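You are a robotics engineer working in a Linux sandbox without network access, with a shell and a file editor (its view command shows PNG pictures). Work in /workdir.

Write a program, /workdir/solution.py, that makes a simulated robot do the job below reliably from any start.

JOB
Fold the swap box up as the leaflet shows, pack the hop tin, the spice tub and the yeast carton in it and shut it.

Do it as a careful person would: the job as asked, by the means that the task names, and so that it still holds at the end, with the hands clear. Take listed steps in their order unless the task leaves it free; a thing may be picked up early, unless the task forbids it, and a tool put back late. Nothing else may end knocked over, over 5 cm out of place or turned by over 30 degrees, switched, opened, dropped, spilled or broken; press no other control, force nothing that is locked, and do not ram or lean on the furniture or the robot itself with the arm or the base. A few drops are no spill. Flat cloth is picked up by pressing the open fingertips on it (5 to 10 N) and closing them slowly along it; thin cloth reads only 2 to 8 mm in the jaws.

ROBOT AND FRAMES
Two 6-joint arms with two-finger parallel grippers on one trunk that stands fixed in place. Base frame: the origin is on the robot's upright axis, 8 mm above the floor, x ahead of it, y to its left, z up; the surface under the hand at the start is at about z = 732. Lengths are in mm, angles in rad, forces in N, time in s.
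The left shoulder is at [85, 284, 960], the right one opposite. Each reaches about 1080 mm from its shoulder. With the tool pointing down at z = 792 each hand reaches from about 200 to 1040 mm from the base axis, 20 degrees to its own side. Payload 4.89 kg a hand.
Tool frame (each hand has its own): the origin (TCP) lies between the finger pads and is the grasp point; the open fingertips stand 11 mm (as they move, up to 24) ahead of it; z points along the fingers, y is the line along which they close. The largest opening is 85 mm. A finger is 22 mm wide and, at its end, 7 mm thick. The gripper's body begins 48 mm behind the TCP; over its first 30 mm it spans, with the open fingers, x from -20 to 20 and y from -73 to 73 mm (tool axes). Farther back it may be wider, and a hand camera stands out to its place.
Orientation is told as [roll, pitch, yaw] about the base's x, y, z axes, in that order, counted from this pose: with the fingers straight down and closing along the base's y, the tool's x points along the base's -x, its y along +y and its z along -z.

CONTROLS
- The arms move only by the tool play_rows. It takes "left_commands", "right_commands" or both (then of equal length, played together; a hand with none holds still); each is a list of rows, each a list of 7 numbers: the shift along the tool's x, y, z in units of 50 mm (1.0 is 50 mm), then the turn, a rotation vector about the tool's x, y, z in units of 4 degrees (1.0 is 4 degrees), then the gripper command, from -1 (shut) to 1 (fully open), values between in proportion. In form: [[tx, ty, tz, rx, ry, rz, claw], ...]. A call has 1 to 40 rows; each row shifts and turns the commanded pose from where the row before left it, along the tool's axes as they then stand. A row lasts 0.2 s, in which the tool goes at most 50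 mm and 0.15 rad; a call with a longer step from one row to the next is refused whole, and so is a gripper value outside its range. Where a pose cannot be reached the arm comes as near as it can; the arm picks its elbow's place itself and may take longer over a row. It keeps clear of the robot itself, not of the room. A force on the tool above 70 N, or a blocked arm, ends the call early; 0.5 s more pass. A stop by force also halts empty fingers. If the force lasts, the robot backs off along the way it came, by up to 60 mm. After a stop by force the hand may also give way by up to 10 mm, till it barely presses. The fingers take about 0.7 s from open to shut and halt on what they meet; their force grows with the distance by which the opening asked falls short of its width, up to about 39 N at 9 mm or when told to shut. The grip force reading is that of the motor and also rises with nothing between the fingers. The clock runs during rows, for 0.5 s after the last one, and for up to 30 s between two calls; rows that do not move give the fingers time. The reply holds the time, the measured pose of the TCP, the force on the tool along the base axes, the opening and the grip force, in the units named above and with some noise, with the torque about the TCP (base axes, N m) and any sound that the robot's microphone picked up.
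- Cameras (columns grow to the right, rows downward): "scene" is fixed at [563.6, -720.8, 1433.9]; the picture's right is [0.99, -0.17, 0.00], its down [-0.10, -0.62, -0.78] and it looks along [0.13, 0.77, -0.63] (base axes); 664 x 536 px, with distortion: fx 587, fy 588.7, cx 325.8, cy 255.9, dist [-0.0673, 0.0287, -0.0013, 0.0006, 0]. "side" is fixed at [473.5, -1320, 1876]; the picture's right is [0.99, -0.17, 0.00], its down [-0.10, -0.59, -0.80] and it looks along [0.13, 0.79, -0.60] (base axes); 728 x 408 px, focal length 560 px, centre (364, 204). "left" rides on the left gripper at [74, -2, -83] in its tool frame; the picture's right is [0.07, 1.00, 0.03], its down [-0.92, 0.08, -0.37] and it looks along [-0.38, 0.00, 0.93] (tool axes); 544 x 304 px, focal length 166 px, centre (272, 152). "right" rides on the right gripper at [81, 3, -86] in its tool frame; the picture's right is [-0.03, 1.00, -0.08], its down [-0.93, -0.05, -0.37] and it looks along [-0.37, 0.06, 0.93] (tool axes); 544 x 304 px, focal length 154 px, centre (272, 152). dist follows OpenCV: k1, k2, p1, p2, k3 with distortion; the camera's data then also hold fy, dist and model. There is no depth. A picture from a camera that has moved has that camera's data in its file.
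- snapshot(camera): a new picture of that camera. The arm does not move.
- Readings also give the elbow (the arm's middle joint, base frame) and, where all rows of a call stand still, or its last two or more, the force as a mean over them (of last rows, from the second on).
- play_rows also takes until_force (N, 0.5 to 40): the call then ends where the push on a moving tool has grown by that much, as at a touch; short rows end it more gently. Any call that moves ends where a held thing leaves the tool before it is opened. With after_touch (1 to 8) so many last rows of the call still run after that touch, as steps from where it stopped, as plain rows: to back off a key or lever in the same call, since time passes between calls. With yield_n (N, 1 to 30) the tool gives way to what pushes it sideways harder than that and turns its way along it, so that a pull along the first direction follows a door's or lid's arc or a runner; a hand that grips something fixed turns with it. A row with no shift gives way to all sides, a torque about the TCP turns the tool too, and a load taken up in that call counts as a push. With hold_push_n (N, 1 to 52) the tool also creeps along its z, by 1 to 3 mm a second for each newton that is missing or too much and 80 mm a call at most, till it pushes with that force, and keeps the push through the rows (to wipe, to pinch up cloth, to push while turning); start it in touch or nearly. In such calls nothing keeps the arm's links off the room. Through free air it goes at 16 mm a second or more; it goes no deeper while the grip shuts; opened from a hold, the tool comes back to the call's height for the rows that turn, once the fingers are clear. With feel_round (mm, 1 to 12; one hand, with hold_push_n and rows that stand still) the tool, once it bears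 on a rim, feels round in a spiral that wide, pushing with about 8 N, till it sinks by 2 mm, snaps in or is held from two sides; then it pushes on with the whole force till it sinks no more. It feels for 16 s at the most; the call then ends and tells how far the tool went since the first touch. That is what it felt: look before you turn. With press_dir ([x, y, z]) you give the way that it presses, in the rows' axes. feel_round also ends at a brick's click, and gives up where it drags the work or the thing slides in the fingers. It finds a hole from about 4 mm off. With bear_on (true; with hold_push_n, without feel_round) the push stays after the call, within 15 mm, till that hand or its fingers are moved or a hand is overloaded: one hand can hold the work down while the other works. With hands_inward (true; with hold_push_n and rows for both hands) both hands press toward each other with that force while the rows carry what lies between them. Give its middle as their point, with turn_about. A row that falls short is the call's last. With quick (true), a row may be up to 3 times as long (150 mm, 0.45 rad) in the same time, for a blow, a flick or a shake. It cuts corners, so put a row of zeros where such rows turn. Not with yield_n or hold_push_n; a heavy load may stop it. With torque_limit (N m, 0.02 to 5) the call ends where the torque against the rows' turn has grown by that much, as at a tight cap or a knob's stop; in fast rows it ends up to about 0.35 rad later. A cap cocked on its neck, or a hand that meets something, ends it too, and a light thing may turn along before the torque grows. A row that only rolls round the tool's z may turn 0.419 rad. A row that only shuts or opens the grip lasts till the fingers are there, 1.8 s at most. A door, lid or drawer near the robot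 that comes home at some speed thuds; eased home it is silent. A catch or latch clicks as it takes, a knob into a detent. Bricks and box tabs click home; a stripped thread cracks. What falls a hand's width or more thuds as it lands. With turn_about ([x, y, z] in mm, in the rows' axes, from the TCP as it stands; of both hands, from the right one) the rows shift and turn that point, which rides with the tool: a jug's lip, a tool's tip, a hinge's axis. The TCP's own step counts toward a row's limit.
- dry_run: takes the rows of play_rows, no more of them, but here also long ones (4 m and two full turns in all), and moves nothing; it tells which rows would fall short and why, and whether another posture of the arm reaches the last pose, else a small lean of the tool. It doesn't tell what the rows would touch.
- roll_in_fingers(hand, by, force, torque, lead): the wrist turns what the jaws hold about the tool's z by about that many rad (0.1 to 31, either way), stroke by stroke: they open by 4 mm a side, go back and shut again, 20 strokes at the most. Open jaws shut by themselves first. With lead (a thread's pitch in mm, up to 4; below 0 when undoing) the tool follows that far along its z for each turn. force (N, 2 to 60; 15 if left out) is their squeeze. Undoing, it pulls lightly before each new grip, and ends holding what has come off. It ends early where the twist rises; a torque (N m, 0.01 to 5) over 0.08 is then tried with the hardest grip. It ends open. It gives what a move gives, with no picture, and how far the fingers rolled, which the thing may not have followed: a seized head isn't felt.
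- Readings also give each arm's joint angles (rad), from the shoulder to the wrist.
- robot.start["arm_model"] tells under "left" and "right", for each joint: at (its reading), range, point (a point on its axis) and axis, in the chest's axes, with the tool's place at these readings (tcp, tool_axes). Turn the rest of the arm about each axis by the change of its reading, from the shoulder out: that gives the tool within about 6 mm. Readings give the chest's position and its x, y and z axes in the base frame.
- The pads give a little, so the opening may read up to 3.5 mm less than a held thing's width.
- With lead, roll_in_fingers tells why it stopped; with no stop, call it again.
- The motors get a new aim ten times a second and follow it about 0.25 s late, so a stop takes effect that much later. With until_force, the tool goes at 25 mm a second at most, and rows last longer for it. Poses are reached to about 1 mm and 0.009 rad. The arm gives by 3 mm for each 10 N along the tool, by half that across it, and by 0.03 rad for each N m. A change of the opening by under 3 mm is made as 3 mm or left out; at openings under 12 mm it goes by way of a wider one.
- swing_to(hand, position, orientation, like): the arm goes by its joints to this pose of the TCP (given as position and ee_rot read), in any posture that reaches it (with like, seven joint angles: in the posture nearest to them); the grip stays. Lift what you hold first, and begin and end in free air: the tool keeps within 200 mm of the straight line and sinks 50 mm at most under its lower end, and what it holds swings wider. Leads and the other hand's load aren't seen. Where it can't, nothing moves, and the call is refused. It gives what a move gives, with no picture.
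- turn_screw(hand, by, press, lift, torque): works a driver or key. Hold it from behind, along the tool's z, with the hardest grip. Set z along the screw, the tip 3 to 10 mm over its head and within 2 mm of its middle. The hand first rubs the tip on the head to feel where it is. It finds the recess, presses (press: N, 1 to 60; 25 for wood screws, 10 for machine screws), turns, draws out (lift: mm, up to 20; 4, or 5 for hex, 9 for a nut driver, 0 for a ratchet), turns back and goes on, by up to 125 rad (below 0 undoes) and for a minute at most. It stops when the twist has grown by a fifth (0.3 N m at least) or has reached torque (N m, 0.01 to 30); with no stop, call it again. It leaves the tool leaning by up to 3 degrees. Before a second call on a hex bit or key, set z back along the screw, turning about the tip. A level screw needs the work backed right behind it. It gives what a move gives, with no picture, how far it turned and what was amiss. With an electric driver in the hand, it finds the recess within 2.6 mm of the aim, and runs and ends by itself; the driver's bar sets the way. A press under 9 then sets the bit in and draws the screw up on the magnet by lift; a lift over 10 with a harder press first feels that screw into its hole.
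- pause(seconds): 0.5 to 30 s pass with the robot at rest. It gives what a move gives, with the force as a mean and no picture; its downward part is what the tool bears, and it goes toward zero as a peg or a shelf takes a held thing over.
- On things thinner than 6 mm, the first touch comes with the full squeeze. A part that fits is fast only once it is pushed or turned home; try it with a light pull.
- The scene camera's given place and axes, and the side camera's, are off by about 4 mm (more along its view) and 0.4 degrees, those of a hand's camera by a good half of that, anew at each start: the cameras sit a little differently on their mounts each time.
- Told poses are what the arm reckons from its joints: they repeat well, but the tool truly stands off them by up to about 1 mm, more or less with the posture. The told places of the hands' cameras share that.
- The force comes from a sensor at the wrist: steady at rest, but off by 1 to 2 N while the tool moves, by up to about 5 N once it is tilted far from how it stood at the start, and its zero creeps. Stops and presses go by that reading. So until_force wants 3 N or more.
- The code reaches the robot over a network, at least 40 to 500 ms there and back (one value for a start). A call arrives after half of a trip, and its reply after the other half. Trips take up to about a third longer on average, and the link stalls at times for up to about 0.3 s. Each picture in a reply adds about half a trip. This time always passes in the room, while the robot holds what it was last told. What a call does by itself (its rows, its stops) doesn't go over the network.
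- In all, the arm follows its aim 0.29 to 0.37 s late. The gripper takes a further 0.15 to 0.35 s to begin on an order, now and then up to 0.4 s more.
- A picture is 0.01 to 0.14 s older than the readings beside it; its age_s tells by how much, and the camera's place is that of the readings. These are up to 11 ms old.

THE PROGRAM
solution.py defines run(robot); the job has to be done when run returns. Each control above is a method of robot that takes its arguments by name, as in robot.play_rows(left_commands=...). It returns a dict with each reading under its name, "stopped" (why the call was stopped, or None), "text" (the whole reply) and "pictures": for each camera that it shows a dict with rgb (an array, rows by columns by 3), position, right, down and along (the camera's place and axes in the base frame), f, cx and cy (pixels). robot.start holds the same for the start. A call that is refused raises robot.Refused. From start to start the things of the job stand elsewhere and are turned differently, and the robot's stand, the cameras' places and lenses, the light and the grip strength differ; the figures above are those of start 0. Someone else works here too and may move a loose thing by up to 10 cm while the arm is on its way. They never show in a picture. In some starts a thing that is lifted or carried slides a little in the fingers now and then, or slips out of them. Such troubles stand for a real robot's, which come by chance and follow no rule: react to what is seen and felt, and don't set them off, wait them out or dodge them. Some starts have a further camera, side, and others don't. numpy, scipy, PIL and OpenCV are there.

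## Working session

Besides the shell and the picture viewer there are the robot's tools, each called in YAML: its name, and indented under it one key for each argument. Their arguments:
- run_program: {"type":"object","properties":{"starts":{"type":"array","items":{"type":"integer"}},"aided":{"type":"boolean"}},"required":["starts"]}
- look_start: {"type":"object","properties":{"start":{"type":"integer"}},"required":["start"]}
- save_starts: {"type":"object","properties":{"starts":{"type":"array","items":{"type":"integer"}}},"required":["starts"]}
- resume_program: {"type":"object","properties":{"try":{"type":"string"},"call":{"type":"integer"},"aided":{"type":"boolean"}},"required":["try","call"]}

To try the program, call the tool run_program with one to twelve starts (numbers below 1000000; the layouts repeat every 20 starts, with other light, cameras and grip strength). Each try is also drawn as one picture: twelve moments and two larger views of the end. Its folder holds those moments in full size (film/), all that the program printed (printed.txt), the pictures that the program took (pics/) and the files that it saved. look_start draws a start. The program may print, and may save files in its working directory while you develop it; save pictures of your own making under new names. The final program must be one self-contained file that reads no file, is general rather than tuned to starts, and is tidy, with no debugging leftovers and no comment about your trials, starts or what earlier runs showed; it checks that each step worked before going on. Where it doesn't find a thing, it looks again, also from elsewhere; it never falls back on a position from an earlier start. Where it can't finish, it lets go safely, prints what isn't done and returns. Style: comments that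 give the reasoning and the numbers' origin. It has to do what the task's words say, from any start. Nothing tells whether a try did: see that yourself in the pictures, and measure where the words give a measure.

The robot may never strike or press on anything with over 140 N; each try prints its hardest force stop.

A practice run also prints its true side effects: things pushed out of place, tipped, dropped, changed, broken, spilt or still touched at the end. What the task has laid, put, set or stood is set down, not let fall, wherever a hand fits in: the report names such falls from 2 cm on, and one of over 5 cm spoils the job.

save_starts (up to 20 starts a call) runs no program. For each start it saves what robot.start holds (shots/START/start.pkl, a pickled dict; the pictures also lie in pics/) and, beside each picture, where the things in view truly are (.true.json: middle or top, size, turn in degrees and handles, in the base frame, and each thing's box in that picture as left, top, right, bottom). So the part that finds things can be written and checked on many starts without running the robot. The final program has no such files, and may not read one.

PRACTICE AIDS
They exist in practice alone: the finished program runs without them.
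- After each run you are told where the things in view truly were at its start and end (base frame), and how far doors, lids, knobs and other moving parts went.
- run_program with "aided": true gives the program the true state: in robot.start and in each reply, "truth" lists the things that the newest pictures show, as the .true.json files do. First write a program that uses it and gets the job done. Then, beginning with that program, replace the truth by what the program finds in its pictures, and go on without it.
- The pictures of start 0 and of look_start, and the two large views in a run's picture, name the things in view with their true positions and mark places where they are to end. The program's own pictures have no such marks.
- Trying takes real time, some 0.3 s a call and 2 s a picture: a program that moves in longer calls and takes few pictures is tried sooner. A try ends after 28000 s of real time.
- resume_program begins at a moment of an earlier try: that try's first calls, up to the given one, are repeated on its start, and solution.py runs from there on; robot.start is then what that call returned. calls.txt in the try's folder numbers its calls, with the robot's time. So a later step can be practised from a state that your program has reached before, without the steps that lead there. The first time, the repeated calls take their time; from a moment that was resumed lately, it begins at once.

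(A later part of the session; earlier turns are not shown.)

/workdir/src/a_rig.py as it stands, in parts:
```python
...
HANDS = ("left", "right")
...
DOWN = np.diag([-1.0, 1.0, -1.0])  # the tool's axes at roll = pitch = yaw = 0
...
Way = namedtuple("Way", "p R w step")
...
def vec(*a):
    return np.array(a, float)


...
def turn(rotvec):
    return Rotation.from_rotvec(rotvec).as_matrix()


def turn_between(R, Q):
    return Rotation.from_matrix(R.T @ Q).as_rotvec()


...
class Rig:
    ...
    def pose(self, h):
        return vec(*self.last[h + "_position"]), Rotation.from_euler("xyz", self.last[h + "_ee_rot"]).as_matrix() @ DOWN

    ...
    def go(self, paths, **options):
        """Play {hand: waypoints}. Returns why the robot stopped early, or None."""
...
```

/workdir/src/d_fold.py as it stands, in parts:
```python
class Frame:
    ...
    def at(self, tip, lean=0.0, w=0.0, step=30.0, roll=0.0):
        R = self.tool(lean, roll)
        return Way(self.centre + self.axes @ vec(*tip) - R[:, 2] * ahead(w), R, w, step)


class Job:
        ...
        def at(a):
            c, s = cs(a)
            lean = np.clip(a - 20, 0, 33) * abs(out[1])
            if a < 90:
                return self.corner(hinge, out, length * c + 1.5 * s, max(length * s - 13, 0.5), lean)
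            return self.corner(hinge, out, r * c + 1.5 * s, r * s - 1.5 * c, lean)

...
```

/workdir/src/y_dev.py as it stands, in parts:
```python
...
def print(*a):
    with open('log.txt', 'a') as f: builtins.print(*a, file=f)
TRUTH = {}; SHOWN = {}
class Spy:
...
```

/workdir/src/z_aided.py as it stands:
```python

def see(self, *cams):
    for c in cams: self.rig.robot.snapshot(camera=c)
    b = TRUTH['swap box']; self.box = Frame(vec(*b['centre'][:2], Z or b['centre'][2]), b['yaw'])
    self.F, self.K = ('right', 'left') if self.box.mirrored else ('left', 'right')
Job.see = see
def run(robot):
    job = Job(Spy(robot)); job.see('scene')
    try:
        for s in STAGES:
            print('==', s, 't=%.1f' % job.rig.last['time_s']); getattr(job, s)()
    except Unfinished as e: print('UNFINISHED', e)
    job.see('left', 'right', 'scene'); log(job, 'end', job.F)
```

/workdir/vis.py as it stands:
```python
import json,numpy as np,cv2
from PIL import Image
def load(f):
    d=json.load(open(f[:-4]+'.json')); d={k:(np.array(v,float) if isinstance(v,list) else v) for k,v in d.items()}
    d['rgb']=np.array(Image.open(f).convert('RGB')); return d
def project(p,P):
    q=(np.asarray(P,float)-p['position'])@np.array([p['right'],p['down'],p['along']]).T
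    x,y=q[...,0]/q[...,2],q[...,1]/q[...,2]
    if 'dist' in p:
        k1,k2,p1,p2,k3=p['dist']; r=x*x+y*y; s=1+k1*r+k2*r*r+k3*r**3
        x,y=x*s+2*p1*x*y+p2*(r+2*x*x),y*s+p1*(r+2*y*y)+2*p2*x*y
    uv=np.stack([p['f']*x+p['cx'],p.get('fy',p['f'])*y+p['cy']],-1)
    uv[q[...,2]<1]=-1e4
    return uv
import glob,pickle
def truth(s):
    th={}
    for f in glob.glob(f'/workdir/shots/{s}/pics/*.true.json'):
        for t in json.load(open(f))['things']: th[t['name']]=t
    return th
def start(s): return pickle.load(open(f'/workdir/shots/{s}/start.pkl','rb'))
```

View /workdir/pics/m.png

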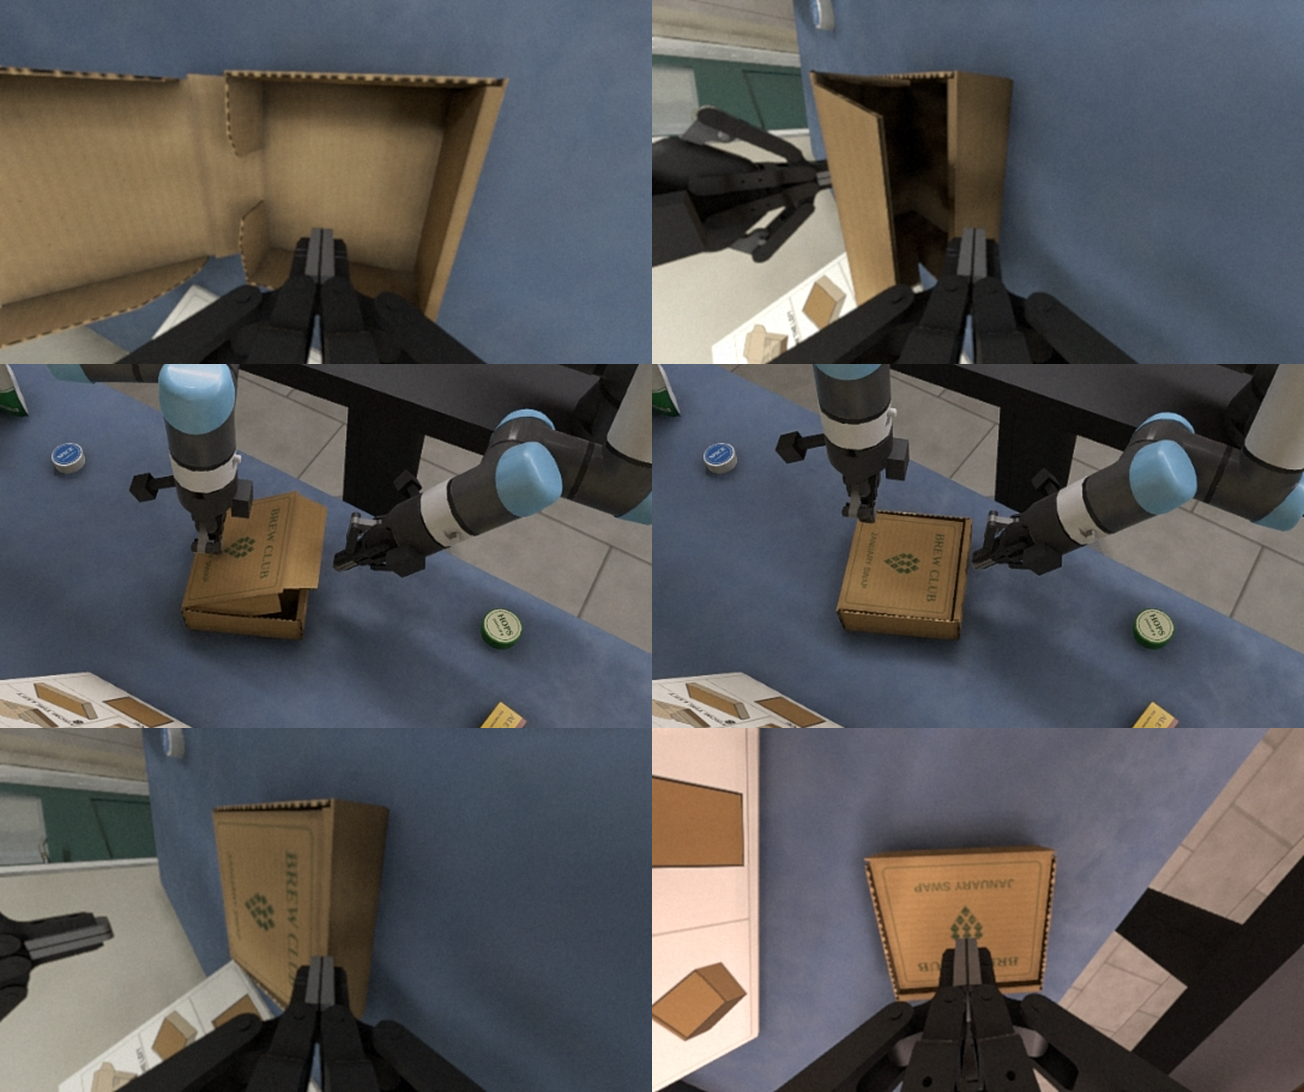

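```bash
cd /workdir && python3 - <<'E'
import vis,numpy as np
for s in range(20):
    t=vis.truth(s); t.update(vis.truth(s+20)); st=vis.start(s)
    b=t.get('swap box')
    o='%2d box %s yaw %d '%(s,[int(x) for x in b['centre'][:2]],b['yaw'])
    for n in ('hop tin','spice tub','yeast carton'):
        if n in t:
            c=np.array(t[n]['centre']); d=min(np.hypot(c[0]-85,c[1]-y) for y in (284,-284))
            o+=' %s(%d,%d) d%d t%d'%(n[0],c[0],c[1],d,t[n]['tilt'])
    if 'leaflet' in t: o+=' L%s %d'%([int(x) for x in t['leaflet']['centre'][:2]],t['leaflet']['yaw'])
    o+=' hands %s %s'%([int(x) for x in st['left_position']],[int(x) for x in st['right_position']])
    print(o)
names={}
for s in range(40):
    for n,v in vis.truth(s).items():
        if not n.startswith('swap'): names.setdefault(n,[]).append(v['size'])
for n,v in names.items(): print(n,len(v),np.min(v,0),np.max(v,0))
print({k:(v if k!='rgb' else v.shape) for k,v in vis.start(1)['pictures']['left'].items()})
for s in range(0,40,3): print([(c,p['rgb'].shape[:2],int(p['f']),'dist' in p) for c,p in vis.start(s)['pictures'].items() if c in('left','right')], vis.start(s)['left_ee_rot'],vis.start(s)['right_ee_rot'])
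E
```

```text
 0 box [659, 117] yaw -140  h(678,395) d603 t0 s(574,366) d495 t0 y(729,-290) d644 t0 L[931, 231] -63 hands [644, 392, 974] [556, -65, 1010]
 1 box [629, 36] yaw -157  h(570,422) d504 t0 s(719,303) d634 t0 y(848,-360) d766 t0 hands [650, 400, 1012] [681, -178, 1001]
 2 box [561, -7] yaw -27  h(473,452) d422 t0 s(681,-217) d599 t0 y(425,267) d340 t0 hands [555, 378, 1072] [532, -176, 996]
 3 box [568, 27] yaw -160  h(487,363) d409 t0 s(503,-379) d428 t0 y(632,408) d560 t0 hands [651, 400, 1019] [597, -125, 996]
 4 box [587, 218] yaw -158  h(579,-231) d496 t0 s(414,458) d372 t0 y(639,656) d667 t0 hands [435, 509, 994] [560, 15, 982]
 5 box [542, 6] yaw -25  h(634,414) d564 t0 s(701,-253) d616 t0 y(537,519) d509 t0 L[909, 216] -76 hands [515, 331, 1054] [543, -138, 1055]
 6 box [788, 97] yaw -178  h(788,-437) d719 t0 s(699,404) d625 t0 y(831,387) d753 t0 hands [642, 446, 1004] [702, -266, 1000]
 7 box [654, -229] yaw 31  h(907,168) d830 t0 s(515,-501) d481 t0 y(712,118) d648 t0 hands [554, 79, 1074] [668, -390, 1049]
 8 box [550, 97] yaw 160  h(654,444) d591 t0 s(498,-459) d448 t0 y(631,365) d551 t0 hands [682, 404, 1011] [647, -199, 1046]
 9 box [573, 107] yaw 180  h(662,-287) d577 t0 s(723,284) d638 t0 y(584,375) d507 t0 hands [613, 494, 998] [650, -157, 1014]
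10 box [617, -134] yaw 20  h(547,-568) d542 t0 s(817,6) d783 t0 y(624,315) d539 t0 hands [652, 222, 977] [531, -287, 1075]
11 box [492, -45] yaw -27  h(490,403) d422 t0 s(647,404) d574 t0 y(528,-300) d443 t0 hands [686, 363, 1038] [675, -206, 1015]
12 box [578, 233] yaw -175  h(808,-82) d750 t0 s(370,530) d376 t0 y(422,438) d370 t0 hands [420, 433, 1046] [560, -14, 1043]
13 box [591, 248] yaw -172  h(370,385) d302 t0 s(658,-179) d582 t0 y(311,591) d381 t0 hands [419, 505, 975] [559, 38, 1020]
14 box [807, 32] yaw 161  h(686,-365) d606 t0 s(725,265) d640 t0 y(884,394) d806 t0 hands [617, 369, 1073] [543, -139, 1018]
15 box [708, -20] yaw 154  h(655,341) d572 t0 s(502,-425) d440 t0 y(801,363) d720 t0 hands [667, 250, 1005] [644, -251, 1020]
16 box [537, 129] yaw -120  h(398,395) d332 t0 s(598,482) d549 t0 y(493,-191) d418 t0 hands [542, 406, 1032] [557, -60, 1039]
17 box [470, 146] yaw -164  h(484,-231) d402 t0 s(440,473) d402 t0 y(324,394) d263 t0 L[871, 127] -87 hands [477, 546, 1026] [560, -12, 1051]
18 box [572, 1] yaw -28  h(764,314) d679 t0 s(608,481) d558 t0 y(399,-281) d314 t0 L[860, -30] -104 hands [563, 417, 1006] [608, -150, 969]
19 box [654, -30] yaw 177  h(478,47) d458 t0 s(676,255) d591 t0 y(559,-450) d502 t0 hands [571, 188, 1039] [700, -314, 1020]
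hop tin 40 [48. 48. 21.] [56. 56. 24.]
spice tub 40 [45. 45. 20.] [52. 52. 24.]
yeast carton 40 [63. 40. 19.] [71. 45. 22.]
leaflet 4 [420. 193. 265.] [420. 193. 265.]
screen cleaner 3 [ 44.  44. 140.] [ 44.  44. 140.]
marmalade jar 4 [ 72.  68. 108.] [ 72.  68. 108.]
disc case 3 [ 14. 140. 125.] [ 14. 140. 125.]
winter ale bottle 7 [ 64.  62. 232.] [ 64.  62. 232.]
empty beer bottle 2 [ 64.  64. 230.] [ 64.  64. 230.]
{'position': array([ 565.5,  402.1, 1098.3]), 'right': array([0.0397, 0.9951, 0.0903]), 'down': array([ 0.9306, -0.0697,  0.3592]), 'along': array([ 0.3637,  0.0697, -0.9289]), 'f': 154.2, 'cx': 272.0, 'cy': 152.0, 'age_s': 0.035, 'rgb': (304, 544, 3)}
[('right', (304, 544), 154, False), ('left', (304, 544), 165, False)] [0.0, 0.0, 0.0] [0.002, 0.002, 0.0]
[('right', (304, 544), 168, False), ('left', (304, 544), 181, False)] [0.002, 0.0, -0.002] [0.0, 0.0, -0.001]
[('right', (304, 544), 158, False), ('left', (304, 544), 188, False)] [0.0, 0.002, 0.002] [0.0, 0.002, 0.0]
[('right', (304, 544), 155, False), ('left', (304, 544), 165, False)] [0.0, -0.001, 0.0] [0.0, 0.0, 0.0]
[('right', (304, 544), 178, False), ('left', (304, 544), 171, False)] [0.0, -0.002, 0.001] [0.0, 0.0, 0.0]
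[('right', (304, 544), 190, False), ('left', (304, 544), 187, False)] [0.0, 0.0, 0.0] [0.0, 0.0, -0.002]
[('right', (304, 544), 170, False), ('left', (304, 544), 160, False)] [0.0, -0.002, -0.002] [0.0, 0.0, -0.002]
[('right', (304, 544), 172, False), ('left', (304, 544), 158, False)] [0.0, 0.0, 0.0] [0.0, 0.0, 0.0]
[('right', (304, 544), 169, False), ('left', (304, 544), 181, False)] [0.0, 0.001, -0.002] [0.0, 0.0, -0.002]
[('right', (304, 544), 178, False), ('left', (304, 544), 181, False)] [0.0, 0.0, 0.0] [0.0, 0.0, -0.002]
[('right', (304, 544), 153, False), ('left', (304, 544), 182, False)] [0.0, 0.0, 0.0] [0.0, 0.0, -0.002]
[('right', (304, 544), 167, False), ('left', (304, 544), 185, False)] [0.0, -0.002, -0.002] [0.0, 0.0, 0.0]
[('right', (304, 544), 173, False), ('left', (304, 544), 171, False)] [0.0, 0.0, -0.002] [0.0, 0.0, 0.0]
[('right', (304, 544), 167, False), ('left', (304, 544), 154, False)] [0.0, 0.0, 0.0] [0.0, 0.0, -0.002]
```

```bash
cd /workdir && cat > dev/survey.py <<'E'

import pickle
def run(robot):
    job = Job(Spy(robot)); rig = job.rig; data = []
    def shoot(tag, cams):
        for c in cams:
            r = rig.robot.snapshot(camera=c)
            data.append(dict(tag=tag, cam=c, pic=r['pictures'][c], last={k: v for k, v in rig.last.items() if k not in ('pictures', 'truth')}, truth=dict(TRUTH)))
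    R = turn(vec(0, np.radians(21), 0)) @ DOWN
    rig.go({h: [rig.aim[h]._replace(p=vec(*rig.aim[h].p[:2], 1150), w=0, step=45), Way(vec(720, 230 * s, 1150), R, 0, 45)] for h, s in zip(HANDS, (1, -1))})
    shoot('A', HANDS)
    rig.go({h: [Way(vec(540, 520 * s, 1150), R, 0, 45)] for h, s in zip(HANDS, (1, -1))})
    shoot('B', HANDS + ('scene',))
    job.see()
    for roll in (0, 85, -85):
        rig.go({job.F: [job.box.at((-40, -90, 200), roll=roll, step=45)], job.K: [job.box.at((-40, 230, 200), roll=roll, step=45)]}) if roll == 1 else \
        rig.go({job.F: [job.box.at((30, -90, 210), roll=roll, step=45)], job.K: [job.box.at((30, 230, 210), roll=roll, step=45)]})
        print(roll, [(np.linalg.norm(rig.pose(h)[0] - rig.aim[h].p).round(1), np.linalg.norm(turn_between(rig.pose(h)[1], rig.aim[h].R)).round(3)) for h in HANDS], [l for l in rig.last['text'].split('\n') if 'allow' in l])
        shoot('C%d' % roll, HANDS)
    rig.go({h: [Way(vec(*rig.aim[h].p[:2], 1080), DOWN, 85, 45), Way(vec(540, 400 * s, 1080), DOWN, 85, 45)] for h, s in zip(HANDS, (1, -1))})
    for n in ('hop tin', 'spice tub', 'yeast carton'):
        if n not in TRUTH: print('no', n); continue
        c = TRUTH[n]['centre']; h = 'left' if c[1] > 0 else 'right'; z = TRUTH[n]['foot_top_z'][0]
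        rig.go({h: [Way(vec(*c[:2], 1080), DOWN, 85, 45), Way(vec(*c[:2], z + 130), DOWN, 85, 45)]}); shoot('H ' + n, [h])
        rig.go({h: [Way(vec(*TRUTH[n]['centre'][:2], z + 55), DOWN, 85, 45)]}); shoot('L ' + n, [h])
        print(n, c, TRUTH[n]['centre'])
        rig.go({h: [Way(vec(*c[:2], 1080), DOWN, 85, 45), Way(vec(540, 400 * np.sign(c[1]), 1080), DOWN, 85, 45)]})
    pickle.dump(data, open('data.pkl', 'wb'))
Z = 0
E
cat src/a_rig.py src/d_fold.py src/y_dev.py src/z_aided.py dev/survey.py > solution.py
```

```text
(no output)
```

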